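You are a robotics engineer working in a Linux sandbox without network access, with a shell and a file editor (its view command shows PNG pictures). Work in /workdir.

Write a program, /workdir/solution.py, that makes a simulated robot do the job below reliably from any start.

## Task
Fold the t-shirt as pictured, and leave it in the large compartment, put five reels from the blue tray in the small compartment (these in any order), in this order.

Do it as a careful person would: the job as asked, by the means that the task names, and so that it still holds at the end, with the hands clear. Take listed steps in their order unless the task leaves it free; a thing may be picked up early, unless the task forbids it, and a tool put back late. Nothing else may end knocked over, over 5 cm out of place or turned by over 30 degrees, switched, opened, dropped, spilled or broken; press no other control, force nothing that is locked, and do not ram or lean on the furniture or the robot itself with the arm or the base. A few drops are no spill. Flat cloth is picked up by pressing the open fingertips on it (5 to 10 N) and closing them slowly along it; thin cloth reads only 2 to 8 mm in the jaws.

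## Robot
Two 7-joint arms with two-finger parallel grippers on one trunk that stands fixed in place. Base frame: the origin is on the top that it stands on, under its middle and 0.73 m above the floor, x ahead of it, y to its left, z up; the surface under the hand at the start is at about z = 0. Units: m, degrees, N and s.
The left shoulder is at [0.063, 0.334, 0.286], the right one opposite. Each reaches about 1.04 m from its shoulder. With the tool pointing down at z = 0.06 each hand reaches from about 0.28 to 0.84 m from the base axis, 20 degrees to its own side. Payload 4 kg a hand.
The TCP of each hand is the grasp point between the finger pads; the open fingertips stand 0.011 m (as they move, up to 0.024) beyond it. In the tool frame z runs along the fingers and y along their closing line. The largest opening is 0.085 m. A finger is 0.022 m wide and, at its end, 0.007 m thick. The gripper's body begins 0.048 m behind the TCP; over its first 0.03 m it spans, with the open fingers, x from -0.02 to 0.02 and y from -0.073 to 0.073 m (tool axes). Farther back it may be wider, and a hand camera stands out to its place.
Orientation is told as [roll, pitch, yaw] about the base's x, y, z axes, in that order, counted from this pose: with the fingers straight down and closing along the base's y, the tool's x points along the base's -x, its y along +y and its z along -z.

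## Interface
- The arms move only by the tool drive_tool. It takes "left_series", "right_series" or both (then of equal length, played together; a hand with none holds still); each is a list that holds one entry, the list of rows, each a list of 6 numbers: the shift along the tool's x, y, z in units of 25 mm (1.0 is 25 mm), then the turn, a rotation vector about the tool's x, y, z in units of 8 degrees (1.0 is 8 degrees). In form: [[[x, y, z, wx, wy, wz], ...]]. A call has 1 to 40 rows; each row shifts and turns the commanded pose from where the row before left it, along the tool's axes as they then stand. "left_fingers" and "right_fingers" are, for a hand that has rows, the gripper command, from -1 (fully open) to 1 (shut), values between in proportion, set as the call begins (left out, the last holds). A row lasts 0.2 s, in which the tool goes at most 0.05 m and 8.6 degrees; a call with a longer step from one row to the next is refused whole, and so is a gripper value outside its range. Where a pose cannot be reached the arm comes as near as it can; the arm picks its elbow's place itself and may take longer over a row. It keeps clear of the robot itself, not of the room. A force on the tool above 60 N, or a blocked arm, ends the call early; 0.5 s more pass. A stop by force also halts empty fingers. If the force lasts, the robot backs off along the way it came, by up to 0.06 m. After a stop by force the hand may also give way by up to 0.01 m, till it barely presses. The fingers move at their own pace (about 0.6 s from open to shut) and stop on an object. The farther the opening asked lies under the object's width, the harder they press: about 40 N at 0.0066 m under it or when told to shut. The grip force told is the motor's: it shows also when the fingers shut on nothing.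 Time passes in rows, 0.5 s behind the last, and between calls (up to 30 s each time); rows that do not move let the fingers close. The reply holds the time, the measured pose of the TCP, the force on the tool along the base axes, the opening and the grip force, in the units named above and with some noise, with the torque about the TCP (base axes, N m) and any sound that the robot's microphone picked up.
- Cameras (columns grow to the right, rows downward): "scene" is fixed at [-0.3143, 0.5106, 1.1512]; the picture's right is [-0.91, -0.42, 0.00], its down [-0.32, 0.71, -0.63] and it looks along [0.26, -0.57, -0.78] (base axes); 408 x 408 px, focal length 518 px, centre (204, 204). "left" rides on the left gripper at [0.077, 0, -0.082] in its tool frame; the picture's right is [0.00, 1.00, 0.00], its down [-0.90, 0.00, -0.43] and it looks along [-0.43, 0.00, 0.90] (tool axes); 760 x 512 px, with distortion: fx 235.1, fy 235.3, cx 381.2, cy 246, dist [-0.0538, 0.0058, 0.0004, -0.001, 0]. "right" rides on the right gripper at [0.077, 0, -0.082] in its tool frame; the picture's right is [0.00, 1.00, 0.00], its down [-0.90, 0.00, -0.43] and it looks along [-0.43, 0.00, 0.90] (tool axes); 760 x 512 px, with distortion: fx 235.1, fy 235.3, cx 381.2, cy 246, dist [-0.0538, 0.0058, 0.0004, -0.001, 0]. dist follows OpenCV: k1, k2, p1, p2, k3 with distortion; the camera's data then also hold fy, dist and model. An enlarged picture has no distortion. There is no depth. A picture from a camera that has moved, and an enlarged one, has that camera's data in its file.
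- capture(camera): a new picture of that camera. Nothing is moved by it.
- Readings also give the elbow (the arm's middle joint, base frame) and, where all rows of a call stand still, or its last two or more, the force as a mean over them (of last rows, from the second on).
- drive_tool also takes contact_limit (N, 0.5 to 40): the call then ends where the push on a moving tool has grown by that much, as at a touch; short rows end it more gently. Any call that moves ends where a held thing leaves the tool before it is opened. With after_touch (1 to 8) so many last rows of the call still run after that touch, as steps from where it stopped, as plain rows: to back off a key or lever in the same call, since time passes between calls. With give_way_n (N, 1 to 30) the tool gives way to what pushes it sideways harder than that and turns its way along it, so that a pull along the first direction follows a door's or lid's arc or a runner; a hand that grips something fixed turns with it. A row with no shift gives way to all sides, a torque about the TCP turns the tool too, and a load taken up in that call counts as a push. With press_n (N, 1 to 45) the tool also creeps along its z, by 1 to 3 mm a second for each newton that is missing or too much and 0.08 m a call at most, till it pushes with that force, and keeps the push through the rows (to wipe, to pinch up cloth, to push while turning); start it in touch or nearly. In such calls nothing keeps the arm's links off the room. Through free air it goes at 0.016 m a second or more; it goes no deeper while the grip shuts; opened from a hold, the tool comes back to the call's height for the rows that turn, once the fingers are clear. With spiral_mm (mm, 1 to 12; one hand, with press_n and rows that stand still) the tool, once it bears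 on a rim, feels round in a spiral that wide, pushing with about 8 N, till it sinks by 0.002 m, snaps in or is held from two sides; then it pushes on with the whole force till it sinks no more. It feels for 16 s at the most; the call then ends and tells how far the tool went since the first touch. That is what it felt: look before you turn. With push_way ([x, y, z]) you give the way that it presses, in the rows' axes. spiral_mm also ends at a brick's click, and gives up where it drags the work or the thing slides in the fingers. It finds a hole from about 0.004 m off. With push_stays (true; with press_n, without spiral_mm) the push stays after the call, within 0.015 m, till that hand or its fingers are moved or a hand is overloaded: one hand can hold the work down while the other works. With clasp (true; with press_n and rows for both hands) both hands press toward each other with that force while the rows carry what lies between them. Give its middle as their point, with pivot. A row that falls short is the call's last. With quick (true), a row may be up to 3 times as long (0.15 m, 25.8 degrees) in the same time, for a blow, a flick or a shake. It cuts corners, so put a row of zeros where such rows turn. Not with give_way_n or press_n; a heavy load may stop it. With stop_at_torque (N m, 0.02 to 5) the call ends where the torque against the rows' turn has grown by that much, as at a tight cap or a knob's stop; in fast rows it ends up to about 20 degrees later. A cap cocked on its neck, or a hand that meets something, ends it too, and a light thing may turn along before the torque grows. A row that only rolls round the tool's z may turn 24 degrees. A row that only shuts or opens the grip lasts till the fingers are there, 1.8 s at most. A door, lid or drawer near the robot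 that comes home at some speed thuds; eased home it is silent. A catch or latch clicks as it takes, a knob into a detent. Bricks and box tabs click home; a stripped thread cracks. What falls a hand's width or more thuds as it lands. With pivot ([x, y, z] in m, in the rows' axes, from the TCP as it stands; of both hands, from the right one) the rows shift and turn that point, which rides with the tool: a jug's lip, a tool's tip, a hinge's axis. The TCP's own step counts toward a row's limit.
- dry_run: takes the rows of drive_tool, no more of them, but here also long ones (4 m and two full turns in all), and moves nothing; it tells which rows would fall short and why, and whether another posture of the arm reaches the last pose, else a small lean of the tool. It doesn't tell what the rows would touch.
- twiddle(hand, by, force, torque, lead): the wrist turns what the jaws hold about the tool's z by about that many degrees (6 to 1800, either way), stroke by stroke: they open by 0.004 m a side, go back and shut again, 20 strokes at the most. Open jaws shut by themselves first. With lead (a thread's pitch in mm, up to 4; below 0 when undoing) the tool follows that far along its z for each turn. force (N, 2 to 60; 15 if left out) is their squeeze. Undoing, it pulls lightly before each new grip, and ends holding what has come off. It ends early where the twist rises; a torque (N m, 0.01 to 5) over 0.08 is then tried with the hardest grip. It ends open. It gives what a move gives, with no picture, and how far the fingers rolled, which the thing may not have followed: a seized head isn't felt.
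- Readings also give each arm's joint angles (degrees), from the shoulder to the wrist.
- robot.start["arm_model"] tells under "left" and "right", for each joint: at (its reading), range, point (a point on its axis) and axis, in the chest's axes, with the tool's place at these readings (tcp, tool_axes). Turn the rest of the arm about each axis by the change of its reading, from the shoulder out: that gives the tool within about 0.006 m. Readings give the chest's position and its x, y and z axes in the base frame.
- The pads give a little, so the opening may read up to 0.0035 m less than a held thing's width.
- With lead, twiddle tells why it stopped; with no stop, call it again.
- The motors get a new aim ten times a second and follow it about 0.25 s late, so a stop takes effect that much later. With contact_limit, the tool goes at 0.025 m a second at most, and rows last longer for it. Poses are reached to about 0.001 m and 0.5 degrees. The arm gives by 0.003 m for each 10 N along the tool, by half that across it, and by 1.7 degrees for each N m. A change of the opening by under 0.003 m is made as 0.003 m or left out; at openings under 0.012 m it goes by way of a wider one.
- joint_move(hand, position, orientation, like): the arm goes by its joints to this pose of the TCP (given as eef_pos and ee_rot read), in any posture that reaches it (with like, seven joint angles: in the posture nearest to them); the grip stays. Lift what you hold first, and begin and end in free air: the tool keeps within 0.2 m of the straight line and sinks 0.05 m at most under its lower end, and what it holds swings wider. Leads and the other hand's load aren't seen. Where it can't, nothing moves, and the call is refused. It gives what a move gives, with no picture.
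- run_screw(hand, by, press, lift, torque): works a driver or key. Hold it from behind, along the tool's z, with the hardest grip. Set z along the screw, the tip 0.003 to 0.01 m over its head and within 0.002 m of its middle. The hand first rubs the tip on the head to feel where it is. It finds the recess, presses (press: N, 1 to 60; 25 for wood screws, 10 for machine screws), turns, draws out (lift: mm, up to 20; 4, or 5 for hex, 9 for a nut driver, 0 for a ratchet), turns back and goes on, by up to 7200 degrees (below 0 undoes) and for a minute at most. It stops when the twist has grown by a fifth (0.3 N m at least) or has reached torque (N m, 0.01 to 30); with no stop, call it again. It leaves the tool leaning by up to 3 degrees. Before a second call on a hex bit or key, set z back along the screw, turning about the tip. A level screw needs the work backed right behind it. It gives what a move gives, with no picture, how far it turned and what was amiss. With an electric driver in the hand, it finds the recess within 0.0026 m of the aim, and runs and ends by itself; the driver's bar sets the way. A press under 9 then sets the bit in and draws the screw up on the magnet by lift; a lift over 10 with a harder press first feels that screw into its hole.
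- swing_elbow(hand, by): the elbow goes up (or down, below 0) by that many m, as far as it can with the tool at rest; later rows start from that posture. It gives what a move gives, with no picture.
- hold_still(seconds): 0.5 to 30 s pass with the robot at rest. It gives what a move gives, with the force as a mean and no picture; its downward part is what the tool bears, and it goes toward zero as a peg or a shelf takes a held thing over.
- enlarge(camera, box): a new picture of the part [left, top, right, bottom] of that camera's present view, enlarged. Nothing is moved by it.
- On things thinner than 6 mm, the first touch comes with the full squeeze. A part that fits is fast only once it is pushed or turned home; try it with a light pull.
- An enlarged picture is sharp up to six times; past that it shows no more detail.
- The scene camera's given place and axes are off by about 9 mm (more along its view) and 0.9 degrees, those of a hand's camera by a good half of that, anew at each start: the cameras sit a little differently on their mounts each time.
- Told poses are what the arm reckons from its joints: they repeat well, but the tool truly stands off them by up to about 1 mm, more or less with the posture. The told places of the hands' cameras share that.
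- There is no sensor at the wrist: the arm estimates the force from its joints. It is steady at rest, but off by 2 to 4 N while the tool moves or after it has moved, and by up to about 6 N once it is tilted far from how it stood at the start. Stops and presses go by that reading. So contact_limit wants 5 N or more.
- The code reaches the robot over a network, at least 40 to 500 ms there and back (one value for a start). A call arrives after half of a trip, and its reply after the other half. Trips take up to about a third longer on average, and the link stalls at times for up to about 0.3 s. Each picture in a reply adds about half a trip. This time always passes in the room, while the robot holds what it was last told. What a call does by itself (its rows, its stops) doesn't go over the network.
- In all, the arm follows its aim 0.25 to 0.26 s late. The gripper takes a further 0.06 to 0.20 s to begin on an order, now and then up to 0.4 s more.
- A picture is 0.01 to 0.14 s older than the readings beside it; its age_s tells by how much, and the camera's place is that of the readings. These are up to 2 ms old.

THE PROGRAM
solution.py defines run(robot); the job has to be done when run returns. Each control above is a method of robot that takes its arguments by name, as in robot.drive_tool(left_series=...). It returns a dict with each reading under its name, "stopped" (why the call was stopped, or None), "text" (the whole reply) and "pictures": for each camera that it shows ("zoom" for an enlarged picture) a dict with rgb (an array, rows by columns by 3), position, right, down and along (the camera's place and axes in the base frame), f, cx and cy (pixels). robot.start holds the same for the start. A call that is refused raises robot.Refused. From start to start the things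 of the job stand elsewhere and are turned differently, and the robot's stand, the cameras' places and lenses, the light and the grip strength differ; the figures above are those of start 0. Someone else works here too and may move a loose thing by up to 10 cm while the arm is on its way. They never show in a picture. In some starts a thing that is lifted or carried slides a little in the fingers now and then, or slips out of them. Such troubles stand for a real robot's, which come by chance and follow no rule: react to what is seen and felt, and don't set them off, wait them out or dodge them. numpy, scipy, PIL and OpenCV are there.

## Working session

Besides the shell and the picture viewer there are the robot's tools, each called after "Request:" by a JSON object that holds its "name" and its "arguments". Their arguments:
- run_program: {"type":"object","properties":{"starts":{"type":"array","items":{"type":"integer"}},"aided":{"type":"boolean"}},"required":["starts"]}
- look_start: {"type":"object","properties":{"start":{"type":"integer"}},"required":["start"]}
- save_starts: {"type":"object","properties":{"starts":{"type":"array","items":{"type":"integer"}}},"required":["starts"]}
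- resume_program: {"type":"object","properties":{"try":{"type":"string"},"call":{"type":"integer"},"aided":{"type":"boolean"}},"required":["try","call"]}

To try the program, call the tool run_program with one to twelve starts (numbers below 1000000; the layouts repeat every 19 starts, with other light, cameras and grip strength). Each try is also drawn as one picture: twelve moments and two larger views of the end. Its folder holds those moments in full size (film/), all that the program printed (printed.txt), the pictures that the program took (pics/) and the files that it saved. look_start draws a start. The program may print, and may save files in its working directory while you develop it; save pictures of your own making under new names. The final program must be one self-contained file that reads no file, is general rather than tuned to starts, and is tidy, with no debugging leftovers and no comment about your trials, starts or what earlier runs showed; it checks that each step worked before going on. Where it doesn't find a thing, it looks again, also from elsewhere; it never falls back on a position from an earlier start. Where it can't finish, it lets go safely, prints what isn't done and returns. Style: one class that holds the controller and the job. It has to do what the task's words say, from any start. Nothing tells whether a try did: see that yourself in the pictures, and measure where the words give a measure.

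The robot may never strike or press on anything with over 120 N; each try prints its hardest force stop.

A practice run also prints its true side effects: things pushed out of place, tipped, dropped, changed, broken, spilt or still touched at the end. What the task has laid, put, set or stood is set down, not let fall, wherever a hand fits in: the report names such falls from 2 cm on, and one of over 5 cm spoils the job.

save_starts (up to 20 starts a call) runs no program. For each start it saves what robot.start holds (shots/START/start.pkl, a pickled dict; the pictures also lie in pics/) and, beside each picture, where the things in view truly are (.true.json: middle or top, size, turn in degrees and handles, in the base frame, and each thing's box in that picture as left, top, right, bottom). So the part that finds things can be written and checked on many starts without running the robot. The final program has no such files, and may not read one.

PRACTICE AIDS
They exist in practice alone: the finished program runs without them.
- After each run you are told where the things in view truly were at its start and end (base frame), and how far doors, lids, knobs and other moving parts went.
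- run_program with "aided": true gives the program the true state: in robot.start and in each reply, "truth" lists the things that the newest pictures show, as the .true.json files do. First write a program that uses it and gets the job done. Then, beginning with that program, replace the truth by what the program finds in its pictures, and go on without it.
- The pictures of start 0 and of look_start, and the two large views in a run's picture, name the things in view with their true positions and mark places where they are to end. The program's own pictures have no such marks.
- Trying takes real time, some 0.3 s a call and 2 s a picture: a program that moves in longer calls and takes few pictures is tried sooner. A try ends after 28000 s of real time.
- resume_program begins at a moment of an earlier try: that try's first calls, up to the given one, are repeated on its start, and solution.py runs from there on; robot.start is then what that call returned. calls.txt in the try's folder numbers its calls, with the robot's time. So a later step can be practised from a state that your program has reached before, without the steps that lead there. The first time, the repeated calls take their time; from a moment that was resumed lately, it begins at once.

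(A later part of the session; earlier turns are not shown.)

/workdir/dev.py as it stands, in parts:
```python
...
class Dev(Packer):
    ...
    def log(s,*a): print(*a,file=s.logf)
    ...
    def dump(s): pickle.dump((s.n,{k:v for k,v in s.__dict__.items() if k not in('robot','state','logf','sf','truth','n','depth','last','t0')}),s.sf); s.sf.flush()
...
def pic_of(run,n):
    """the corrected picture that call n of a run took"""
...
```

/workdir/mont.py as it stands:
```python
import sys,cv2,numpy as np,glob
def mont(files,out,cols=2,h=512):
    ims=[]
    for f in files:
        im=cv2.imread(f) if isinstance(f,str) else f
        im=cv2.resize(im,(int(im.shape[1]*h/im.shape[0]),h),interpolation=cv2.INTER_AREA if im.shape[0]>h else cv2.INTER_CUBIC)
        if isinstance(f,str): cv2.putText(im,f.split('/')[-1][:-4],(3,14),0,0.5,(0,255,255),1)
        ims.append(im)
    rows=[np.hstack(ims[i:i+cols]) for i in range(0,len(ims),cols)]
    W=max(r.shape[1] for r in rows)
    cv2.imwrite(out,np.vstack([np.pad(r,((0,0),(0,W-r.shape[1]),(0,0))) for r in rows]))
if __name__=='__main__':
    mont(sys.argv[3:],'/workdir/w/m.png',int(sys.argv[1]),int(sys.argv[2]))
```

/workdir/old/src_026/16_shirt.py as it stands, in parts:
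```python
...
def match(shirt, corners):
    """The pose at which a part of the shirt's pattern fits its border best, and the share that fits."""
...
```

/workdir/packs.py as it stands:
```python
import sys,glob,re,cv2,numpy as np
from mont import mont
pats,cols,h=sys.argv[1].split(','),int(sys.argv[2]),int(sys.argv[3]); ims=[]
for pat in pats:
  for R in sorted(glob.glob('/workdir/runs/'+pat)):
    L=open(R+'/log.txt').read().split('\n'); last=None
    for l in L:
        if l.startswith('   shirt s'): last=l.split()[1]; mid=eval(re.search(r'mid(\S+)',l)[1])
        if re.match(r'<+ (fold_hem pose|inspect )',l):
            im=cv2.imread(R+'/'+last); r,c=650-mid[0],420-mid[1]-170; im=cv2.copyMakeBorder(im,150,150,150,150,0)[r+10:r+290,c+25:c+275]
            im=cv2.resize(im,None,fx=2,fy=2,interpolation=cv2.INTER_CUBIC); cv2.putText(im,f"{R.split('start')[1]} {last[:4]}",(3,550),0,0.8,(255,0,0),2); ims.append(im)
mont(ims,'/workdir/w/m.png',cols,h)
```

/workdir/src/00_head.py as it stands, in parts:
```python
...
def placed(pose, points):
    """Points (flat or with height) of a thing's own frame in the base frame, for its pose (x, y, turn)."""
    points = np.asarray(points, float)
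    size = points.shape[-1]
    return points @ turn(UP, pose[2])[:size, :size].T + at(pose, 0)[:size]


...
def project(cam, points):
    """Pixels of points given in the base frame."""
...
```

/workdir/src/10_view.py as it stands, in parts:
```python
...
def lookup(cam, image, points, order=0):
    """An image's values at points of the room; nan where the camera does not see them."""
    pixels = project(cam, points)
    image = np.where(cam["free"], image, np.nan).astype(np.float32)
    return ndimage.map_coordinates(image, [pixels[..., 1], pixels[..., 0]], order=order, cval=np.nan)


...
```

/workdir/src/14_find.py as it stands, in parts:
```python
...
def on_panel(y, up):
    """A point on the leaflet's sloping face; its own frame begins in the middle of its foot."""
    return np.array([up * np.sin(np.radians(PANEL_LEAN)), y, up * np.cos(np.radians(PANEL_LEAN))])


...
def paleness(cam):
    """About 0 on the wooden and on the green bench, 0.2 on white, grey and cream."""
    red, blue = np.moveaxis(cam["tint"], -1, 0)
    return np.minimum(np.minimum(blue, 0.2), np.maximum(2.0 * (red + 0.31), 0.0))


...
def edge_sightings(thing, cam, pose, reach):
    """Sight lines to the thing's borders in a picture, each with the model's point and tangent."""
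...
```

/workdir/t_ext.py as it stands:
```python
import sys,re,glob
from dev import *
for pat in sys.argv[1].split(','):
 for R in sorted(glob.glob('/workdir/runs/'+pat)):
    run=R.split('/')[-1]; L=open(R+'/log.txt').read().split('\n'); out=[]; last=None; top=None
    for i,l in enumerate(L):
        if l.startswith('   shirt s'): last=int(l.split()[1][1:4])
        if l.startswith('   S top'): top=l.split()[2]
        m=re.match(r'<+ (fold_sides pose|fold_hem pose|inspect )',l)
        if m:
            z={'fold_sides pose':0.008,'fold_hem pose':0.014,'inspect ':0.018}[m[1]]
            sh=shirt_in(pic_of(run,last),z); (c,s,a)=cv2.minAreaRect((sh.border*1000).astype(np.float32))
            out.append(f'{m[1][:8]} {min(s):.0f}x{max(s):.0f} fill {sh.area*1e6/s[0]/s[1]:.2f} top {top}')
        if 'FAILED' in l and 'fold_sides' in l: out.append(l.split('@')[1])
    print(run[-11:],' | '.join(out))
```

```bash
cd /workdir && cut -c1-190 runs/031_start82/log.txt | tail -130; cat src/14_find.py
```

```text
> survey @0 0s 
#1 3s/4 l [330,170,330] [0,0,0] F[-2,2,-3] g85.2 q[27,0,-3,101,0,77,149] 
#1 3s/4 r [330,-520,330] [0,0,0] F[-1,-1,0] g85.2 q[9,2,47,100,-2,78,-141] 
   S top 111 own [[113,-155,1],[185,-146,1],[241,-249,1],[137,-74,1]] neck [276,-173,5] open 0.21
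>> set_upright @1 3s right [0.330,-0.520,0.330] <(3, 3)>
#2 6s/8 rJ [330,-520,330] [0,0,0] F[0,0,-1] g85.2 q[-35,3,0,99,0,78,-144] 
#3 6s capture left
#4 6s capture right
#5 10s/18 l [300,120,270] [-19,-4,55] F[-2,2,0] g85.2 q[5,-9,-36,123,0,45,83] 
#5 10s/18 r [300,-520,270] [25,0,-55] F[0,0,0] g85.2 q[-49,2,14,116,-27,67,-158] 
#6 10s capture left
#7 10s capture right
#8 18s/30 l [359,81,360] [18,13,110] F[-1,4,-5] g85.2 q[2,13,-26,86,-15,84,45] 
#8 18s/30 r [360,-479,360] [-18,13,-110] F[0,0,-1] g85.2 q[-63,23,-45,78,3,102,89] 
#9 18s capture left
#10 18s capture right
#11 22s/40 l [280,140,249] [-7,4,165] F[-2,1,2] g85.2 q[44,2,-4,116,9,62,-38] 
#11 22s/40 r [280,-541,250] [7,4,-165] F[0,0,0] g85.2 q[-77,-1,-32,119,0,53,59] 
#12 22s capture left
#13 22s capture right
#14 26s/48 l [331,100,331] [23,-4,-140] F[-1,2,-3] g85.2 q[34,-8,3,114,-12,53,-66] 
#14 26s/48 r [330,-500,330] [-23,-4,140] F[1,0,0] g85.2 q[-76,7,-26,100,-18,81,13] 
#15 26s capture left
#16 26s capture right
#17 30s/54 l [300,99,329] [0,18,180] F[-2,3,-1] g85.2 q[43,-3,-13,108,15,66,-61] 
#17 30s/54 r [300,-500,330] [0,18,-180] F[0,-1,-1] g85.2 q[-73,-11,-18,114,-19,67,60] 
#18 30s capture left
#19 30s capture right
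   reels [[239,148],[236,73],[178,183],[176,108],[116,142]] true [[179,182],[176,108],[239,148],[116,142],[236,74]]
   search leaflet ([0.425,-0.315,-6.000],0.880)
   refine leaflet [0.425,-0.315,-6.000] -> [0.421,-0.314,-9.222] true [0.423,-0.313,-9.000]
   search kit tray ([0.185,-0.585,-6.000],0.836)
   refine kit tray [0.185,-0.585,-6.000] -> [0.181,-0.582,-6.179] true [0.184,-0.583,-6.000]
> park_leaflet @19 30s 
#20 38s/70 l [448,279,300] [0,0,180] F[0,-1,-2] g85.2 q[21,12,17,94,-3,74,-3] 
#20 38s/70 r [449,-551,300] [0,0,180] F[-1,0,0] g85.2 q[-48,22,-28,83,10,77,20] 
>> slide_leaflet @20 38s left [0.448,-0.540,0.000]
#21 42s/74 l [487,-5,137] [60,55,142] F[-1,3,-7] g50.4 q[-28,79,-62,95,-17,38,82] 
#22 42s capture left
   refine leaflet [0.421,-0.314,-9.222] -> [0.419,-0.313,-9.534] true [0.423,-0.313,-9.000]
#23 44s/79 l [511,-72,96] [60,55,142] F[-1,2,-7] g50.4 q[-18,85,-61,86,-17,36,82] 
#24 47s/82 l [500,-119,83] [60,55,142] F[1,2,-4] g50.4 q[-13,87,-62,85,-17,31,83] 
#25 48s/84 l [499,-119,83] [61,55,143] F[0,3,-7] g3.2 q[-13,88,-62,85,-17,32,83] 
#26 52s/90 l [499,-335,84] [60,55,144] F[-1,7,2] g2.9 q[13,90,-64,62,-20,25,75] 
#27 54s/96 l [499,-335,84] [60,55,144] F[-1,4,-6] g50.4 q[14,90,-64,62,-20,25,75] 
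#28 56s/99 l [476,-225,133] [58,54,144] F[0,2,-6] g50.4 q[-1,82,-66,85,-20,19,75] 
#29 56s capture left
   refine leaflet [0.452,-0.540,0.220] -> [0.447,-0.540,-0.386] true [0.452,-0.539,0.000]
#30 59s/102 l [477,-224,224] [7,42,92] F[-1,3,-5] g50.4 q[18,49,-39,71,-8,42,56] 
#31 62s/105 l [450,280,300] [1,0,180] F[-1,1,-1] g50.4 q[2,12,-5,93,0,73,-7] 
<< slide_leaflet [0.419,-0.313,-9.534]
>> slide_leaflet @31 62s right [0.448,-0.970,0.000]
#32 65s/109 r [476,-222,138] [60,55,145] F[0,0,1] g50.4 q[53,70,29,66,22,100,-104] 
#33 65s capture right
   refine leaflet [0.447,-0.540,-0.386] -> [0.446,-0.538,-0.312] true [0.452,-0.539,0.000]
#34 69s/114 r [504,-285,96] [59,54,144] F[0,-1,0] g50.1 q[48,73,30,69,23,91,-103] 
#35 71s/116 r [495,-333,82] [59,54,144] F[-1,0,1] g50.4 q[46,72,30,77,24,83,-105] 
#36 73s/119 r [495,-333,82] [59,54,143] F[-1,0,1] g2.9 q[46,72,31,78,24,83,-105] 
#37 77s/128 r [496,-766,82] [59,54,144] F[0,-1,0] g2.9 q[11,75,47,92,49,35,-106] 
#38 79s/132 r [496,-766,81] [60,54,144] F[0,0,0] g50.1 q[11,75,48,92,49,35,-106] 
#39 82s/134 r [475,-654,137] [60,55,145] F[0,1,0] g50.1 q[25,66,47,103,46,43,-106] 
#40 82s capture right
   refine leaflet [0.450,-0.971,0.557] -> [0.466,-0.972,1.012] true [0.454,-0.972,1.000]
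#41 85s/139 r [488,-652,138] [59,55,145] F[0,1,1] g50.1 q[25,66,47,101,45,43,-104] 
#42 85s capture right
   refine leaflet [0.466,-0.972,1.012] -> None true [0.454,-0.972,1.000]
>>> look_for @42 85s leaflet -0.972
#43 89s/145 r [450,-551,300] [0,0,-180] F[0,-1,-1] g50.1 q[-60,26,-49,82,20,79,11] 
>>>> set_upright @43 89s right [0.450,-0.550,0.300] <(3, 3)>
#44 93s/149 rJ [451,-550,301] [0,0,180] F[-1,0,-1] g50.1 q[-29,20,0,83,0,77,29] 
#45 95s/152 r [301,-750,329] [0,18,-180] F[0,-1,-1] g85.2 q[-65,18,7,82,-20,74,77] 
#46 95s capture right
   search leaflet ([0.455,-0.990,0.000],0.709)
   refine leaflet [0.455,-0.990,0.000] -> [0.450,-0.970,0.577] true [0.454,-0.972,1.000]
#47 99s/158 r [448,-552,300] [0,0,180] F[0,0,-1] g85.2 q[-29,19,1,83,0,76,30] 
#48 103s/163 r [476,-650,136] [60,55,145] F[0,0,0] g50.1 q[36,81,70,103,6,32,-71] 
#49 103s capture right
   refine leaflet [0.450,-0.970,0.577] -> None true [0.454,-0.972,1.000]
>>> look_for @49 103s leaflet -0.970
#50 108s/170 r [450,-551,299] [0,0,-180] F[-1,-1,0] g50.1 q[-32,19,-4,83,1,76,28] 
#51 110s/173 r [301,-749,332] [0,17,-180] F[-1,0,0] g85.2 q[-68,18,3,81,-18,74,75] 
#52 110s capture right
   search leaflet ([0.455,-0.975,0.000],0.709)
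   refine leaflet [0.455,-0.975,0.000] -> [0.450,-0.970,0.555] true [0.454,-0.972,1.000]
#53 114s/179 r [448,-552,300] [0,0,180] F[-1,-1,-1] g85.2 q[-31,19,-2,83,0,76,28] 
#54 118s/185 r [477,-651,138] [60,54,145] F[-1,1,1] g50.1 q[34,79,68,103,10,33,-75] 
#55 118s capture right
   refine leaflet [0.450,-0.970,0.555] -> None true [0.454,-0.972,1.000]
>>> look_for @55 118s leaflet -0.970
#56 123s/193 r [449,-550,299] [0,0,-180] F[-1,-1,1] g50.1 q[-35,19,-8,83,2,76,27] 
#57 125s/197 r [299,-750,331] [0,18,180] F[0,0,1] g85.2 q[-71,18,0,82,-17,73,75] 
#58 125s capture right
   search leaflet ([0.455,-0.990,0.000],0.686)
   refine leaflet [0.455,-0.990,0.000] -> [0.451,-0.970,0.538] true [0.454,-0.972,1.000]
#59 128s/203 r [449,-550,300] [0,0,-180] F[0,1,1] g85.2 q[-33,19,-6,83,2,76,28] 
#60 132s/209 r [476,-651,137] [60,54,145] F[-1,1,0] g50.1 q[34,78,66,103,13,33,-77] 
#61 132s capture right
   refine leaflet [0.451,-0.970,0.538] -> None true [0.454,-0.972,1.000]
>>> look_for @61 132s leaflet -0.970
#62 137s/217 r [448,-550,299] [0,0,-180] F[-2,0,0] g50.1 q[-36,19,-9,84,3,76,27] 
#63 139s/221 r [300,-748,332] [0,17,180] F[-1,-1,0] g85.2 q[-71,18,-1,82,-16,73,74] 
#64 139s capture right
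   search leaflet ([0.455,-0.975,0.000],0.709)
   refine leaflet [0.455,-0.975,0.000] -> [0.450,-0.970,0.388] true [0.454,-0.972,1.000]
#65 143s/228 r [448,-553,300] [0,0,180] F[0,-1,0] g85.2 q[-35,20,-7,83,2,77,27] 
<< slide_leaflet FAILED @65 the leaflet is not where it was seen
< park_leaflet FAILED @65 the leaflet is not where it was seen
Traceback (most recent call last):
  File "/workdir/dev.py", line 145, in go
    try: f()
         ~^^
  File "solution.py", line 21, in job
    s.survey(); s.park_leaflet(); print(s.pack_shirt())
                ~~~~~~~~~~~~~~^^
  File "/workdir/dev.py", line 153, in g
    r=f(s,*a,**k)
  File "built", line 947, in park_leaflet
  File "/workdir/dev.py", line 153, in g
    r=f(s,*a,**k)
  File "built", line 914, in slide_leaflet
  File "built", line 895, in approach
dev.Failed: the leaflet is not where it was seen


# ---------------------------------------------------------------- finding the rigid things
# A thing's model lies in its own frame (x ahead, y to the left). Its spots are points of a known
# colour. Its edges are its borders with the bench: the way inward, the line that shows from
# within, and the line that shows from without.

def on_panel(y, up):
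    """A point on the leaflet's sloping face; its own frame begins in the middle of its foot."""
    return np.array([up * np.sin(np.radians(PANEL_LEAN)), y, up * np.cos(np.radians(PANEL_LEAN))])


LEAFLET = SimpleNamespace(
    name="leaflet",
    spots={"bench": [(-0.015, y, 0) for y in np.linspace(-0.2, 0.2, 7)] + [(0.005, y, 0) for y in (-0.23, 0.23) * 3],
           "pale": [on_panel(y, up) for y in np.linspace(-0.195, 0.195, 7) for up in (0.015, 0.1)],
           "pink": [on_panel(y, up) for y in (-0.138, 0.0, 0.138) for up in (0.2, 0.22)]},
    edges=[((1, 0, 0), *[[(0, -0.205, 0), (0, 0.205, 0)]] * 2)]
    + [((0, -s, 0), [on_panel(s * PANEL_HALF, 0.005), on_panel(s * PANEL_HALF, 0.2)],
        [(0.005, s * PANEL_HALF, 0), (0.18, s * PANEL_HALF, 0)]) for s in (-1, 1)])

KIT_TRAY = SimpleNamespace(
    name="kit tray",
    spots={kind: [(a * (TRAY[0] + out), b * (TRAY[1] + out), z) for a in (-1, -0.5, 0, 0.5, 1) for b in (-1, 0, 1)
                  if 1 in (abs(a), abs(b))] for kind, out, z in (("bench", 0.02, 0.005), ("pale", -0.01, 0.015))},
    edges=[((-s, 0, 0), *[[(s * TRAY[0], y, z) for y in (-0.1, 0.1)] for z in (TRAY[2], 0)]) for s in (-1, 1)]
    + [((0, -s, 0), *[[(x, s * TRAY[1], z) for x in (-0.16, 0.16)] for z in (TRAY[2], 0)]) for s in (-1, 1)])


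def paleness(cam):
    """About 0 on the wooden and on the green bench, 0.2 on white, grey and cream."""
    red, blue = np.moveaxis(cam["tint"], -1, 0)
    return np.minimum(np.minimum(blue, 0.2), np.maximum(2.0 * (red + 0.31), 0.0))


def search(thing, cams):
    """The pose on the bench at which a thing's spots fit best, and how well (1 at best)."""
    x, y = np.meshgrid(np.arange(0.05, 0.56, 0.015), np.arange(-1.05, 0.25, 0.015))
    shifts = np.stack([x, y, 0 * x], -1).reshape(-1, 1, 3)
    turns = np.arange(-42, 43, 6)
    score = np.zeros((len(turns), len(shifts)))
    for kind, spots in thing.spots.items():
        total, count = 0.0, 0.0
        for cam in cams:
            pale, red = paleness(cam) > 0.08, cam["tint"][..., 0] > 0.03
            match = {"bench": ~pale, "pale": pale & ~red, "pink": pale & red}[kind]
            values = lookup(cam, match, np.array([placed((0, 0, a), spots) + shifts for a in turns]))
            total, count = total + np.nansum(values, -1), count + np.isfinite(values).sum(-1)
        score += total / (count + 0.1 * len(spots)) / len(thing.spots)
    i, j = np.unravel_index(np.argmax(score), score.shape)
    return np.r_[shifts[j, 0, :2], turns[i]], score[i, j]


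def edge_sightings(thing, cam, pose, reach):
    """Sight lines to the thing's borders in a picture, each with the model's point and tangent."""
    steps, image = np.arange(-reach - 0.004, reach + 0.0041, 0.001), paleness(cam)
    for inward, within, without in thing.edges:
        way = turn(UP, pose[2]) @ inward
        start, end = np.array(within if (cam["position"] - placed(pose, within[0])) @ way > 0 else without)
        points = np.linspace(start, end, int(np.linalg.norm(end - start) / 0.008))
        values = lookup(cam, image, placed(pose, points)[:, None] + steps[:, None] * way, 1)
        rises = values[:, 8:] + values[:, 6:-2] - values[:, 2:-6] - values[:, :-8]
        for point, rise in zip(points, rises):
            if np.isfinite(rise).all() and rise.max() > 0.1:
                peak = np.maximum(rise - 0.7 * rise.max(), 0) * (np.abs(np.arange(len(rise)) - rise.argmax()) < 6)
                spot = placed(pose, point) + way * (peak @ steps[4:-4] / peak.sum())
                yield cam["position"], unit(spot - cam["position"]), point, unit(end - start)


def refine(thing, cams, pose):
    """The pose nearby that lays a thing's edges on those in the pictures; None if they aren't there."""
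    for reach in (0.024, 0.012, 0.006):
        sightings = [s for cam in cams for s in edge_sightings(thing, cam, pose, reach)]
        if len(sightings) < 12:
            return None
        eye, line, point, tangent = map(np.array, zip(*sightings))

        def misses(p):
            normal = np.cross(line, tangent @ turn(UP, p[2]).T)
            return np.sum((placed(p, point) - eye) * normal, 1) / np.linalg.norm(normal, axis=1)
        pose = least_squares(lambda p, guess: np.r_[misses(p), (p - guess) * [0.02, 0.02, 1e-4]], pose, args=(pose,),
                             loss="cauchy", f_scale=reach / 5, x_scale=[1, 1, 300]).x
    across = np.abs(tangent[np.abs(misses(pose)) < 0.003, 1]) > 0.7
    return pose if min(across.sum(), (~across).sum()) >= 6 and len(across) >= 20 else None


def reels_in(cam, area):
    """The middles of the reels that stand upright in the area: red discs with a pale rim."""
    view = top_view(cam, area, REEL_TOP)
    red = np.clip(view.tint[..., 0] - 1.2 * np.maximum(view.tint[..., 1] - 0.25, 0), 0, 0.6)
    light = np.log(view.light + 4)
    rows, columns = np.mgrid[-18:19, -18:19]
    radius, angle = np.hypot(rows, columns), np.degrees(np.arctan2(rows, columns)) % 360

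    def ring(image, inner, outer, part=True):
        kernel = ((radius >= inner) & (radius < outer) & part).astype(np.float32)
        return cv2.filter2D(image.astype(np.float32), -1, kernel / kernel.sum())
    face = ring(red, 4, 12)
    rims = np.array([face - ring(red, 14, 17, part) + ring(light, 14, 16.5, part) - ring(light, 5, 12)
                     for part in (angle // 60 == k for k in range(6))])
    score = rims.mean(0)
    peaks = ((score == cv2.dilate(score, disc(20))) & (score > 0.35) & (rims.min(0) > 0.18) & (face > 0.3)
             & (ring(view.seen, 0, 17) > 0.9))
    return list(view.xy[peaks])
```

```bash
cd /workdir && python packs.py '031_*' 8 260 && python t_ext.py '031_*' && python t_flap.py '031_*' v
```

```text
031_start79 fold_sid 176x432 fill 0.95 top 39 | fold_hem 187x213 fill 0.90 top 49 | inspect  196x240 fill 0.86 top 47
031_start80 fold_sid 174x437 fill 0.94 top 34 | fold_hem 175x213 fill 0.96 top 41 | inspect  184x237 fill 0.90 top 44
031_start81 fold_sid 170x433 fill 0.94 top 42 | fold_hem 171x205 fill 0.86 top 48 | inspect  188x234 fill 0.89 top 39
031_start82 
031_start83 fold_sid 170x438 fill 0.95 top 40 | fold_hem 175x212 fill 0.95 top 44 | inspect  201x232 fill 0.82 top 40
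031_start84 fold_sid 173x439 fill 0.93 top 34 | fold_hem 176x213 fill 0.95 top 37 | inspect  193x232 fill 0.86 top 44
031_start85 fold_sid 173x440 fill 0.94 top 35 | fold_hem 176x215 fill 0.93 top 37 | inspect  185x229 fill 0.88 top 41
031_start86 fold_sid 173x438 fill 0.95 top 39 | fold_hem 175x219 fill 0.90 top 46 | inspect  196x230 fill 0.87 top 50
031_start87 fold_sid 170x439 fill 0.94 top 29 | fold_hem 174x216 fill 0.95 top 36 | inspect  189x231 fill 0.87 top 43
031_start88 fold_sid 167x433 fill 0.95 top 36 | fold_hem 166x214 fill 0.95 top 40 | inspect  180x227 fill 0.86 top 44
031_start89 fold_sid 170x438 fill 0.94 top 48 | fold_hem 172x218 fill 0.93 top 39 | inspect  192x237 fill 0.89 top 41
031_start90 fold_sid 171x437 fill 0.95 top 45 | fold_hem 167x212 fill 0.95 top 38 | inspect  188x234 fill 0.88 top 43
strip hemR hemL slL slR neck | widths | near slant, far slant, turn
[[  3 -20   1  24 317 -49 321  36 420   2 169 175 173 173 171  -2  -3   0]
 [ -3 -26   4  14 327 -47 283  17 422  -2 172 172 172 169 166  -5  -5   2]
 [  3 -15   4  14 316 -43 306  39 419   3 161 169 166 166 161  -3  -9  -1]
 [ 13 -14  13  13 321 -43 318  45 425   0 164 169 169 168 166  -6  -5   2]
 [  2 -20  10  24 312 -37 317  54 422  -3 167 172 169 165 168 -11  -5   1]
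 [ -1 -17  21  22 322 -47 307  51 423  -7 169 173 171 167 161  -9   0   2]
 [ -3 -21   7  32 320 -38 317  24 422  -7 171 173 168 172 169  -6   0   1]
 [ -1 -15   7  21 329 -53 318  49 423  -2 167 171 168 164 158  -8  -4   1]
 [  2  -9   4  30 317 -52 335  14 420   0 163 167 165 165 166  -2  -7   1]
 [  0 -18   8  25 322 -23 322  11 421 -12 170 171 169 163 164  -9   1   1]
 [  0 -12  15  29 318 -39 319 -49 426  -8 169 173 168 165 163  -2   8   0]]
mean [  1 -17   9  22 320 -43 315  27 422  -3 167 171 169 167 165  -6  -3   1]
sd   [ 4  4  6  6  5  8 12 28  2  4  3  2  2  3  4  3  4  1]
packet hemR hemL slL slR neck | widths | near slant, far slant, turn
[[208 -31 201  39  95 -52 102  36 198  -6 175 175 177 181 178  -8   6   4]
 [213 -29 189  39 120 -51  70  15 206 -10 175 175 175 174 170   0   3   3]
 [204 -16 194  19  96 -47  93  38 202  -8 172 169 166 163  53  -1 -23   5]
 [211  -8 169  53  98 -47  99  42 203  -4 175 174 172 171 165   0  -5   3]
 [213 -20 198  19  93 -39 101  54 204  -8 177 175 175 175 169  -2   1   3]
 [214 -22 183  27 112 -47  93  50 204 -11 175 176 175 170 171  -2  11   2]
 [219 -20 192  42 103 -35  98  26 203  -2 175 176 171 170 168  13  11   1]
 [216 -17 198  36 114 -59 101  48 201 -10 174 174 174 169 165  -1   5   2]
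 [211  -6 214  18  97 -53 118  15 200   0 169 164 165 165 154  -1 -11   0]
 [210 -24 192  32 111 -25 111  13 209 -10 172 170 170 169 172   2  10  -1]
 [212 -16 197  27 100 -34 106 -48 203  -6 167 166 167 163 162   3  -1   1]]
mean [212 -19 193  32 104 -44  99  26 203  -7 173 172 172 170 157   0   1   2]
sd   [ 4  7 11 11  9  9 12 27  3  3  3  4  4  5 33  5 10  2]
tray hemR hemL slL slR neck | widths | near slant, far slant, turn
[[ 31 -26  51  56  80 -38  83  48   3  -5 187 190 186 175 173   7  -3   3]
 [ 46 -63  52  37  87 -49 113  24   3  -4 181 184 180 170 164   5  -1   0]
 [ 25 -37  31  50  69 -48  87  41   2  -6 179 189 184 174 169   4   3  -1]
 [ 13 -32  28  54  70 -30  79  39   2 -13 186 197 182 170 170  12  -3   2]
 [ 21 -30  38  51  92 -36  77  40   3  -5 185 193 183 170 167   5  -8   7]
 [ 13 -38  25  44  64 -43  95  64   1 -12 183 184 177 170 163  -1  -6   3]
 [ 22 -31  48  37 102 -29  77  41   0  -2 185 196 188 172 166  -3 -10   3]
 [ 18 -25  24  48  91 -49  78  62   2  -7 179 187 175 169 164  -4  -4   4]
 [ 20 -22  20  37  83 -46  72  27   1  -9 168 174 163 158 163  11   5   2]
 [ 28 -60  50  41  89 -15  70  17   2  -6 188 189 187 175 167  -1  -4   2]
 [ 30 -39  35  28  83 -28  80 -36   0  -9 185 188 180 167 161   1   3   1]]
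mean [ 24 -36  37  44  83 -37  83  33   2  -7 182 188 180 170 166   3  -3   2]
sd   [ 9 13 11  8 11 11 12 26  1  3  5  6  7  5  3  5  4  2]
```

View /workdir/w/m.png

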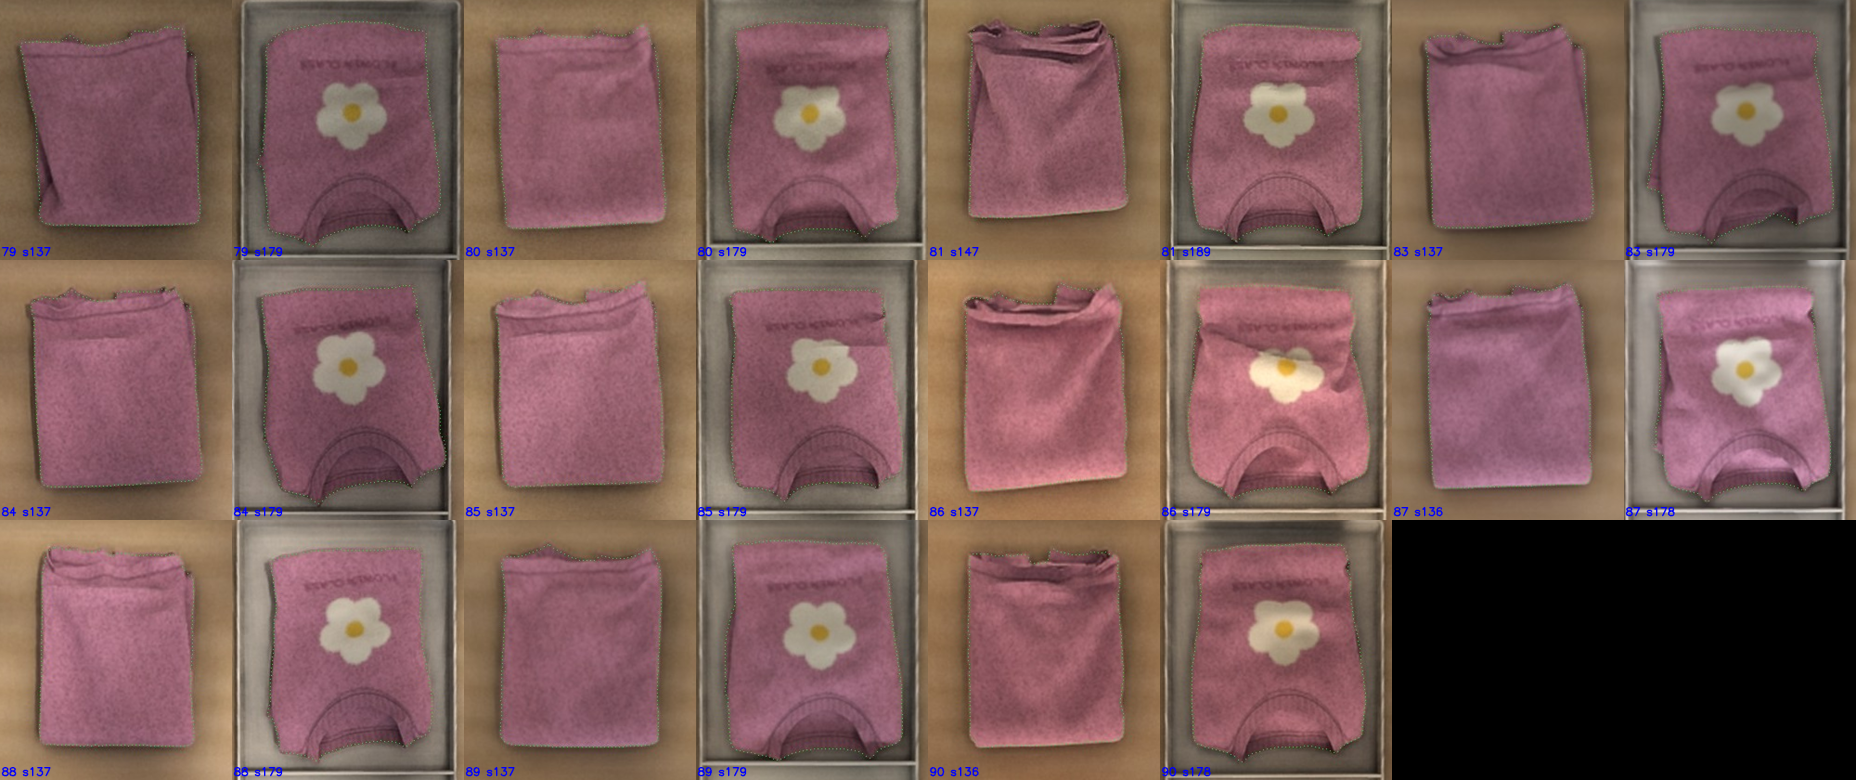

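```bash
cd /workdir && cat > t_lf.py <<'E'
from dev import *
import dev
from mont import mont
ims=[]
for run,n,pose in (('031_start82',40,[0.450,-0.971,0.557]),('031_start82',49,[0.450,-0.970,0.577])):
    cam=pic_of(run,n); pose=np.array(pose)
    im=cam['rgb'].copy()
    S=list(edge_sightings(LEAFLET,cam,pose,0.024))
    for eye,line,p,t in S:
        u=project(cam,eye+line); cv2.circle(im,tuple(u.round().astype(int).tolist()),2,(255,0,0) if abs(t[1])>0.7 else (0,0,255),-1)
    print(len(S),sum(abs(s[3][1])>0.7 for s in S))
    ims+= [im[...,::-1].copy(), cv2.cvtColor(np.clip(paleness(cam)*1000+50,0,255).astype(np.uint8),cv2.COLOR_GRAY2BGR)]
mont(ims,'w/m.png',2,512)
E
python t_lf.py; cat exp21.py; ls w | head -80
```

```text
35 20
18 2
import sys; sys.path.insert(0,'/workdir')
import dev
from dev import *
V=dict(lift=0.2,short=0.04,gap=0.05,tilt=-12,inside=0.012,z=0.006,sweep=0.008)
class X(Dev):
    def fold_hem(s,strip):
        s.log('> fold_hem')
        pose, leans = strip.pose, (23, 24)
        grips = s.abreast(pose, 0.007, 0.0, leans)
        s.rest()
        s.set_upright("right", *raised(grips["right"], 0.11), 35)
        s.pinch(grips, 0.034)
        s.carry([s.abreast(pose, x, z, leans) for x, z in ((0.012, 0.04), (0.02, V['lift']), (0.06, 0.195), (0.1, 0.19))],0.15)
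        shirt = dev.shirt_in(s.picture("right"), 0.006); dev.shirt_in(s.picture("left"), 0.006)
        neck = 0.25 + extent(shirt, pose, [(0.25, -y) for y in np.linspace(0.04, 0.064, 7)], (1, 0)).max()
        s.log('neck',neck)
        end = np.r_[placed(pose, (neck - V['short'], 0.0)), pose[2]]
        s.carry([s.abreast(end, x, z, leans, tilt) for x, z, leans, tilt in
                    ((-0.11, 0.163, (18, 12), 5), (-0.05, 0.11, (14, 2), 12), (0.0, 0.022, (11, -7), 18))], 0.18)
        s.release(HANDS, 0.028 * heading(pose[2]), (0.022, 0.045))
        return s.measure_packet(np.r_[placed(end, (0.03 - PACKET[0], 0.0)), pose[2]])
    def turn_into_tray(s,packet):
        s.log('> turn')
        s.rest()
        s.slide_tray(np.array([0.315, packet.shirt.border[:, 1].min() - 0.012 - TRAY[1], 0.0]))
        packet=s.measure_packet(packet.pose,0.01); leans=(11,-11); t=V['tilt']
        pose=np.r_[placed(packet.pose,(np.mean(packet.far[[0,-1]])-V['inside'],0)),packet.pose[2]]
        s.rest()
        s.travel(s.abreast(pose, 0.002, 0.05, leans, t), dict.fromkeys(HANDS, V['gap']), 0.12)
        s.move(together([s.abreast(pose, 0.0, V['z']+0.001, leans, t)]), 0.05)
        s.drive(together([s.abreast(pose, -V['sweep'], V['z']-0.001, leans, t)]), 0.02, gaps=dict.fromkeys(HANDS, 0))
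        s.picture('left'); s.picture('right')
        s.check_hold(HANDS)
        s.carry([s.abreast(pose, x, z, leans, tilt) for x, z, tilt in ((-0.03, 0.08, -8), (-0.08, 0.17, 0), (-0.12, 0.245, 0))])
        s.carry([s.abreast(s.large(), 0.105, 0.24, (17,-8),12)], 0.15)
        s.confirm(KIT_TRAY, "right"); s.picture('left')
        large = s.large()
        s.carry([s.abreast(large, 0.105, 0.24, (17,-8),12)], 0.15, rest=1)
        s.carry([s.abreast(large, x, z, leans, tilt) for x, z, leans, tilt in ((0.11, 0.195, (17,-8),12), (0.052, 0.163,(15,-9), 6), (-0.025, 0.094,(12,-10), -3), (-0.078, 0.02,(11,-11), -12))], 0.15)
        s.picture('right')
        s.release(HANDS, -0.026 * heading(large[2]), (0.025, 0.04))
        s.rest()
        s.slide_tray(np.array([0.37, MIDDLE - 0.005, 0.0])); sh=s.see_shirt(0.02)
        p=oblong(sh,np.r_[sh.middle-heading(0)*0.11,0],0.22); p.shirt=sh; s.log('RESULT',short(p),s.flaws(p),cv2.minAreaRect((sh.border*1000).astype(np.float32))[1])
        print(short(p),s.flaws(p))
def run(robot):
    s=X(robot,resume=('028_start68',120))
    def job():
        strip=oblong(dev.shirt_in(s.picture('left',[140,0,620,300]),0.008),np.array([0.168,MIDDLE,0]),LENGTH-0.01); s.log(short(strip))
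        s.turn_into_tray(s.fold_hem(strip))
    s.go(job)
cal.pkl
col.py
d25.pkl
d26.pkl
heaps.pkl
leaf.py
log.txt
m.png
m1.png
m2.png
o.png
o19.py
packs27.png
scenes0.png
scenes1.png
states.pkl
tips.txt
```

View /workdir/w/m.png

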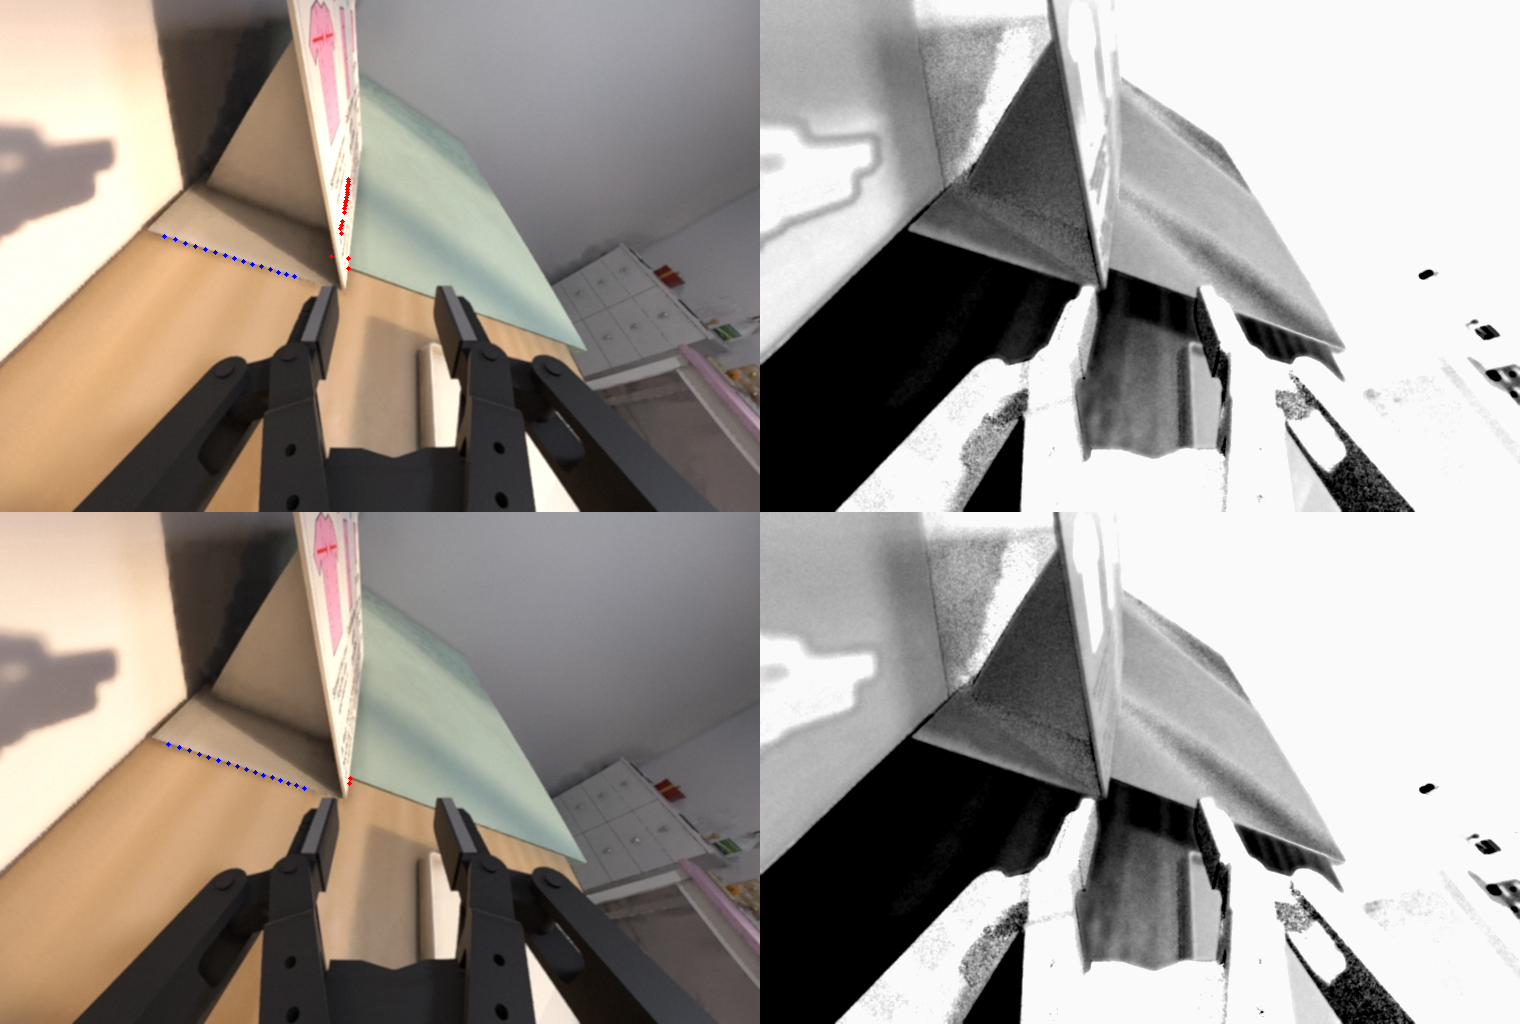

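```bash
cd /workdir && cat src/10_view.py && cat > t_lf2.py <<'E'
from dev import *
import dev,re
D=[]
for R in sorted(glob.glob('runs/02[5-8]_*')+glob.glob('runs/031_*')):
    run=R[5:]; L=open(R+'/log.txt').read().split('\n')
    for a,b in zip(L,L[1:]):
        m=re.match(r'#(\d+) \S+ capture',a); k=re.match(r'   refine (leaflet|kit tray) (\S+) -> (\S+) true (\S+)',b)
        if m and k:
            try: cam=pic_of(run,int(m[1]))
            except Exception as e: continue
            cam['tint']=cam['tint'].astype(np.float16); del cam['rgb']
            if k[1]=='leaflet' or len(D)%3==0: D.append((run,int(m[1]),k[1],np.array(eval(k[2])),np.array(eval(k[4]))))
print(len(D)); pickle.dump(D,open('w/refs.pkl','wb'))
for run,n,name,g,t in D:
    if name=='leaflet' and t[1]<-0.9:
        cam=pic_of(run,n); ys=np.linspace(-0.1,0.18,15)
        o=[[np.nanmedian(lookup(cam,cam['tint'][...,c],placed(t,P),1)) for c in(0,1)] for P in([(-0.02,y,0) for y in ys],[on_panel(y,0.012) for y in ys])]
        print(run,n,np.round(o,2).tolist())
E
python t_lf2.py 2>&1 | awk 'NR%2==1' | head -70
```

```text
# ---------------------------------------------------------------- pictures

def chroma(rgb, blur):
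    """Log red/green and log blue/green: nearly the same in light and in shade."""
    log = np.log(cv2.GaussianBlur(rgb.astype(np.float32), (0, 0), blur) + 4)
    return np.dstack([log[..., 0] - log[..., 1], log[..., 2] - log[..., 1]])


def disc(radius):
    return cv2.getStructuringElement(cv2.MORPH_ELLIPSE, (2 * int(radius) + 1,) * 2)


def opened(mask, radius):
    return cv2.morphologyEx(mask.astype(np.uint8), cv2.MORPH_OPEN, disc(radius)) > 0


def closed(mask, radius):
    return cv2.morphologyEx(mask.astype(np.uint8), cv2.MORPH_CLOSE, disc(radius)) > 0


def largest(mask):
    count, labels, stats, _ = cv2.connectedComponentsWithStats(mask.astype(np.uint8))
    return labels == 1 + np.argmax(stats[1:, cv2.CC_STAT_AREA]) if count > 1 else mask.astype(bool)


def free_of_gripper(cam):
    """The part of a hand camera's picture that its own gripper leaves free."""
    rows, columns = np.mgrid[:cam["rgb"].shape[0], :cam["rgb"].shape[1]]
    x, y = (columns - cam["cx"]) / cam["f"], (rows - cam["cy"]) / cam["f"]
    brightest = cv2.GaussianBlur(cam["rgb"].max(-1), (0, 0), 1.5)
    gripper = (y > 0.13 + 0.55 * np.maximum(np.abs(x) - 0.6, 0)) & (brightest < 0.5 * np.median(brightest))
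    return cv2.dilate(gripper.astype(np.uint8), disc(0.035 * cam["f"])) == 0


def lookup(cam, image, points, order=0):
    """An image's values at points of the room; nan where the camera does not see them."""
    pixels = project(cam, points)
    image = np.where(cam["free"], image, np.nan).astype(np.float32)
    return ndimage.map_coordinates(image, [pixels[..., 1], pixels[..., 0]], order=order, cval=np.nan)


def top_view(cam, area, z, res=0.001):
    """A picture redrawn as seen from straight above, on the level plane at height z."""
    x, y = np.meshgrid(np.arange(area[1], area[0], -res), np.arange(area[3], area[2], -res), indexing="ij")
    pixels = project(cam, np.dstack([x, y, np.full_like(x, z)])).astype(np.float32)
    rgb = cv2.remap(cam["rgb"], pixels, None, cv2.INTER_CUBIC, borderMode=cv2.BORDER_REPLICATE)
    return SimpleNamespace(
        rgb=rgb, res=res, corner=np.array([area[1], area[3]]), xy=np.dstack([x, y]),
        seen=cv2.remap(cam["free"].astype(np.uint8), pixels, None, cv2.INTER_NEAREST) > 0,
        light=cv2.GaussianBlur(rgb.astype(np.float32).mean(-1), (0, 0), 1.0),
        tint=chroma(rgb, 1.2) - cam.get("wood", 0.0))


def sample(view, image, xy):
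    """The values of one of a top view's images at flat points."""
    cells = np.moveaxis((view.corner - np.asarray(xy, float)) / view.res, -1, 0)
    return ndimage.map_coordinates(image.astype(np.float32), cells, order=1)


def wood_colour(cam):
    """The bench's chroma as this camera sees it."""
    view = top_view(cam, (0.05, 0.6, -0.75, 0.35), 0.0, 0.004)
    colours = view.tint[view.seen & (view.light > 50)]
    return np.median(colours[colours[:, 1] < np.percentile(colours[:, 1], 40)], axis=0)

434
025_start31 208 [[-0.2800000011920929, 0.18000000715255737], [-0.17000000178813934, 0.2199999988079071]]
025_start32 234 [[-0.27000001072883606, 0.17000000178813934], [-0.18000000715255737, 0.25]]
025_start34 40 [[-0.30000001192092896, 0.1899999976158142], [-0.20999999344348907, 0.27000001072883606]]
025_start36 40 [[-0.25999999046325684, 0.18000000715255737], [-0.15000000596046448, 0.20999999344348907]]
025_start37 212 [[-0.27000001072883606, 0.18000000715255737], [-0.1599999964237213, 0.2199999988079071]]
025_start39 40 [[-0.27000001072883606, 0.17000000178813934], [-0.1599999964237213, 0.23000000417232513]]
025_start40 40 [[-0.2800000011920929, 0.1899999976158142], [-0.1599999964237213, 0.23000000417232513]]
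025_start41 220 [[-0.28999999165534973, 0.17000000178813934], [-0.17000000178813934, 0.23000000417232513]]
025_start42 227 [[-0.27000001072883606, 0.17000000178813934], [-0.17000000178813934, 0.23000000417232513]]
026_start43 301 [[-0.25999999046325684, 0.18000000715255737], [-0.1599999964237213, 0.2199999988079071]]
026_start44 308 [[-0.27000001072883606, 0.1599999964237213], [-0.1599999964237213, 0.25]]
026_start45 280 [[-0.23000000417232513, 0.15000000596046448], [-0.15000000596046448, 0.20000000298023224]]
026_start46 290 [[-0.25999999046325684, 0.17000000178813934], [-0.1599999964237213, 0.23000000417232513]]
026_start47 381 [[-0.2800000011920929, 0.17000000178813934], [-0.1599999964237213, 0.23000000417232513]]
026_start48 306 [[-0.25999999046325684, 0.1599999964237213], [-0.17000000178813934, 0.23000000417232513]]
026_start49 275 [[-0.27000001072883606, 0.17000000178813934], [-0.1599999964237213, 0.23000000417232513]]
026_start50 286 [[-0.27000001072883606, 0.17000000178813934], [-0.1599999964237213, 0.23000000417232513]]
026_start51 277 [[-0.27000001072883606, 0.17000000178813934], [-0.1599999964237213, 0.2199999988079071]]
026_start52 276 [[-0.27000001072883606, 0.18000000715255737], [-0.15000000596046448, 0.23000000417232513]]
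026_start53 272 [[-0.2800000011920929, 0.18000000715255737], [-0.18000000715255737, 0.2199999988079071]]
026_start54 250 [[-0.25999999046325684, 0.18000000715255737], [-0.17000000178813934, 0.23000000417232513]]
027_start56 39 [[-0.28999999165534973, 0.18000000715255737], [-0.1599999964237213, 0.2199999988079071]]
027_start58 40 [[-0.25999999046325684, 0.17000000178813934], [-0.1599999964237213, 0.2199999988079071]]
027_start60 40 [[-0.2800000011920929, 0.1899999976158142], [-0.17000000178813934, 0.23999999463558197]]
027_start62 40 [[-0.25999999046325684, 0.18000000715255737], [-0.1599999964237213, 0.23000000417232513]]
027_start64 40 [[-0.25999999046325684, 0.17000000178813934], [-0.1599999964237213, 0.20999999344348907]]
027_start66 40 [[-0.2800000011920929, 0.15000000596046448], [-0.1599999964237213, 0.20999999344348907]]
028_start67 323 [[-0.25999999046325684, 0.17000000178813934], [-0.17000000178813934, 0.2199999988079071]]
028_start68 442 [[-0.25999999046325684, 0.18000000715255737], [-0.15000000596046448, 0.2199999988079071]]
028_start69 498 [[-0.27000001072883606, 0.17000000178813934], [-0.15000000596046448, 0.23000000417232513]]
028_start70 267 [[-0.27000001072883606, 0.18000000715255737], [-0.15000000596046448, 0.23000000417232513]]
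028_start71 306 [[-0.2800000011920929, 0.14000000059604645], [-0.1599999964237213, 0.23000000417232513]]
028_start72 256 [[-0.2800000011920929, 0.17000000178813934], [-0.17000000178813934, 0.23000000417232513]]
028_start73 487 [[-0.2800000011920929, 0.14000000059604645], [-0.1599999964237213, 0.23999999463558197]]
028_start74 478 [[-0.25999999046325684, 0.17000000178813934], [-0.1599999964237213, 0.2199999988079071]]
028_start75 257 [[-0.27000001072883606, 0.1599999964237213], [-0.1599999964237213, 0.23000000417232513]]
028_start76 267 [[-0.25999999046325684, 0.17000000178813934], [-0.17000000178813934, 0.23999999463558197]]
028_start77 267 [[-0.25999999046325684, 0.18000000715255737], [-0.15000000596046448, 0.2199999988079071]]
028_start78 429 [[-0.27000001072883606, 0.17000000178813934], [-0.15000000596046448, 0.23000000417232513]]
031_start80 40 [[-0.27000001072883606, 0.18000000715255737], [-0.1599999964237213, 0.23999999463558197]]
031_start82 40 [[-0.20999999344348907, 0.14000000059604645], [-0.09000000357627869, 0.14000000059604645]]
031_start82 49 [[-0.20999999344348907, 0.14000000059604645], [-0.09000000357627869, 0.12999999523162842]]
031_start82 61 [[-0.20999999344348907, 0.14000000059604645], [-0.09000000357627869, 0.14000000059604645]]
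031_start84 40 [[-0.27000001072883606, 0.17000000178813934], [-0.15000000596046448, 0.23000000417232513]]
031_start86 40 [[-0.2800000011920929, 0.18000000715255737], [-0.1599999964237213, 0.23000000417232513]]
031_start88 40 [[-0.25999999046325684, 0.1599999964237213], [-0.1599999964237213, 0.2199999988079071]]
031_start90 39 [[-0.28999999165534973, 0.1599999964237213], [-0.17000000178813934, 0.2199999988079071]]
```

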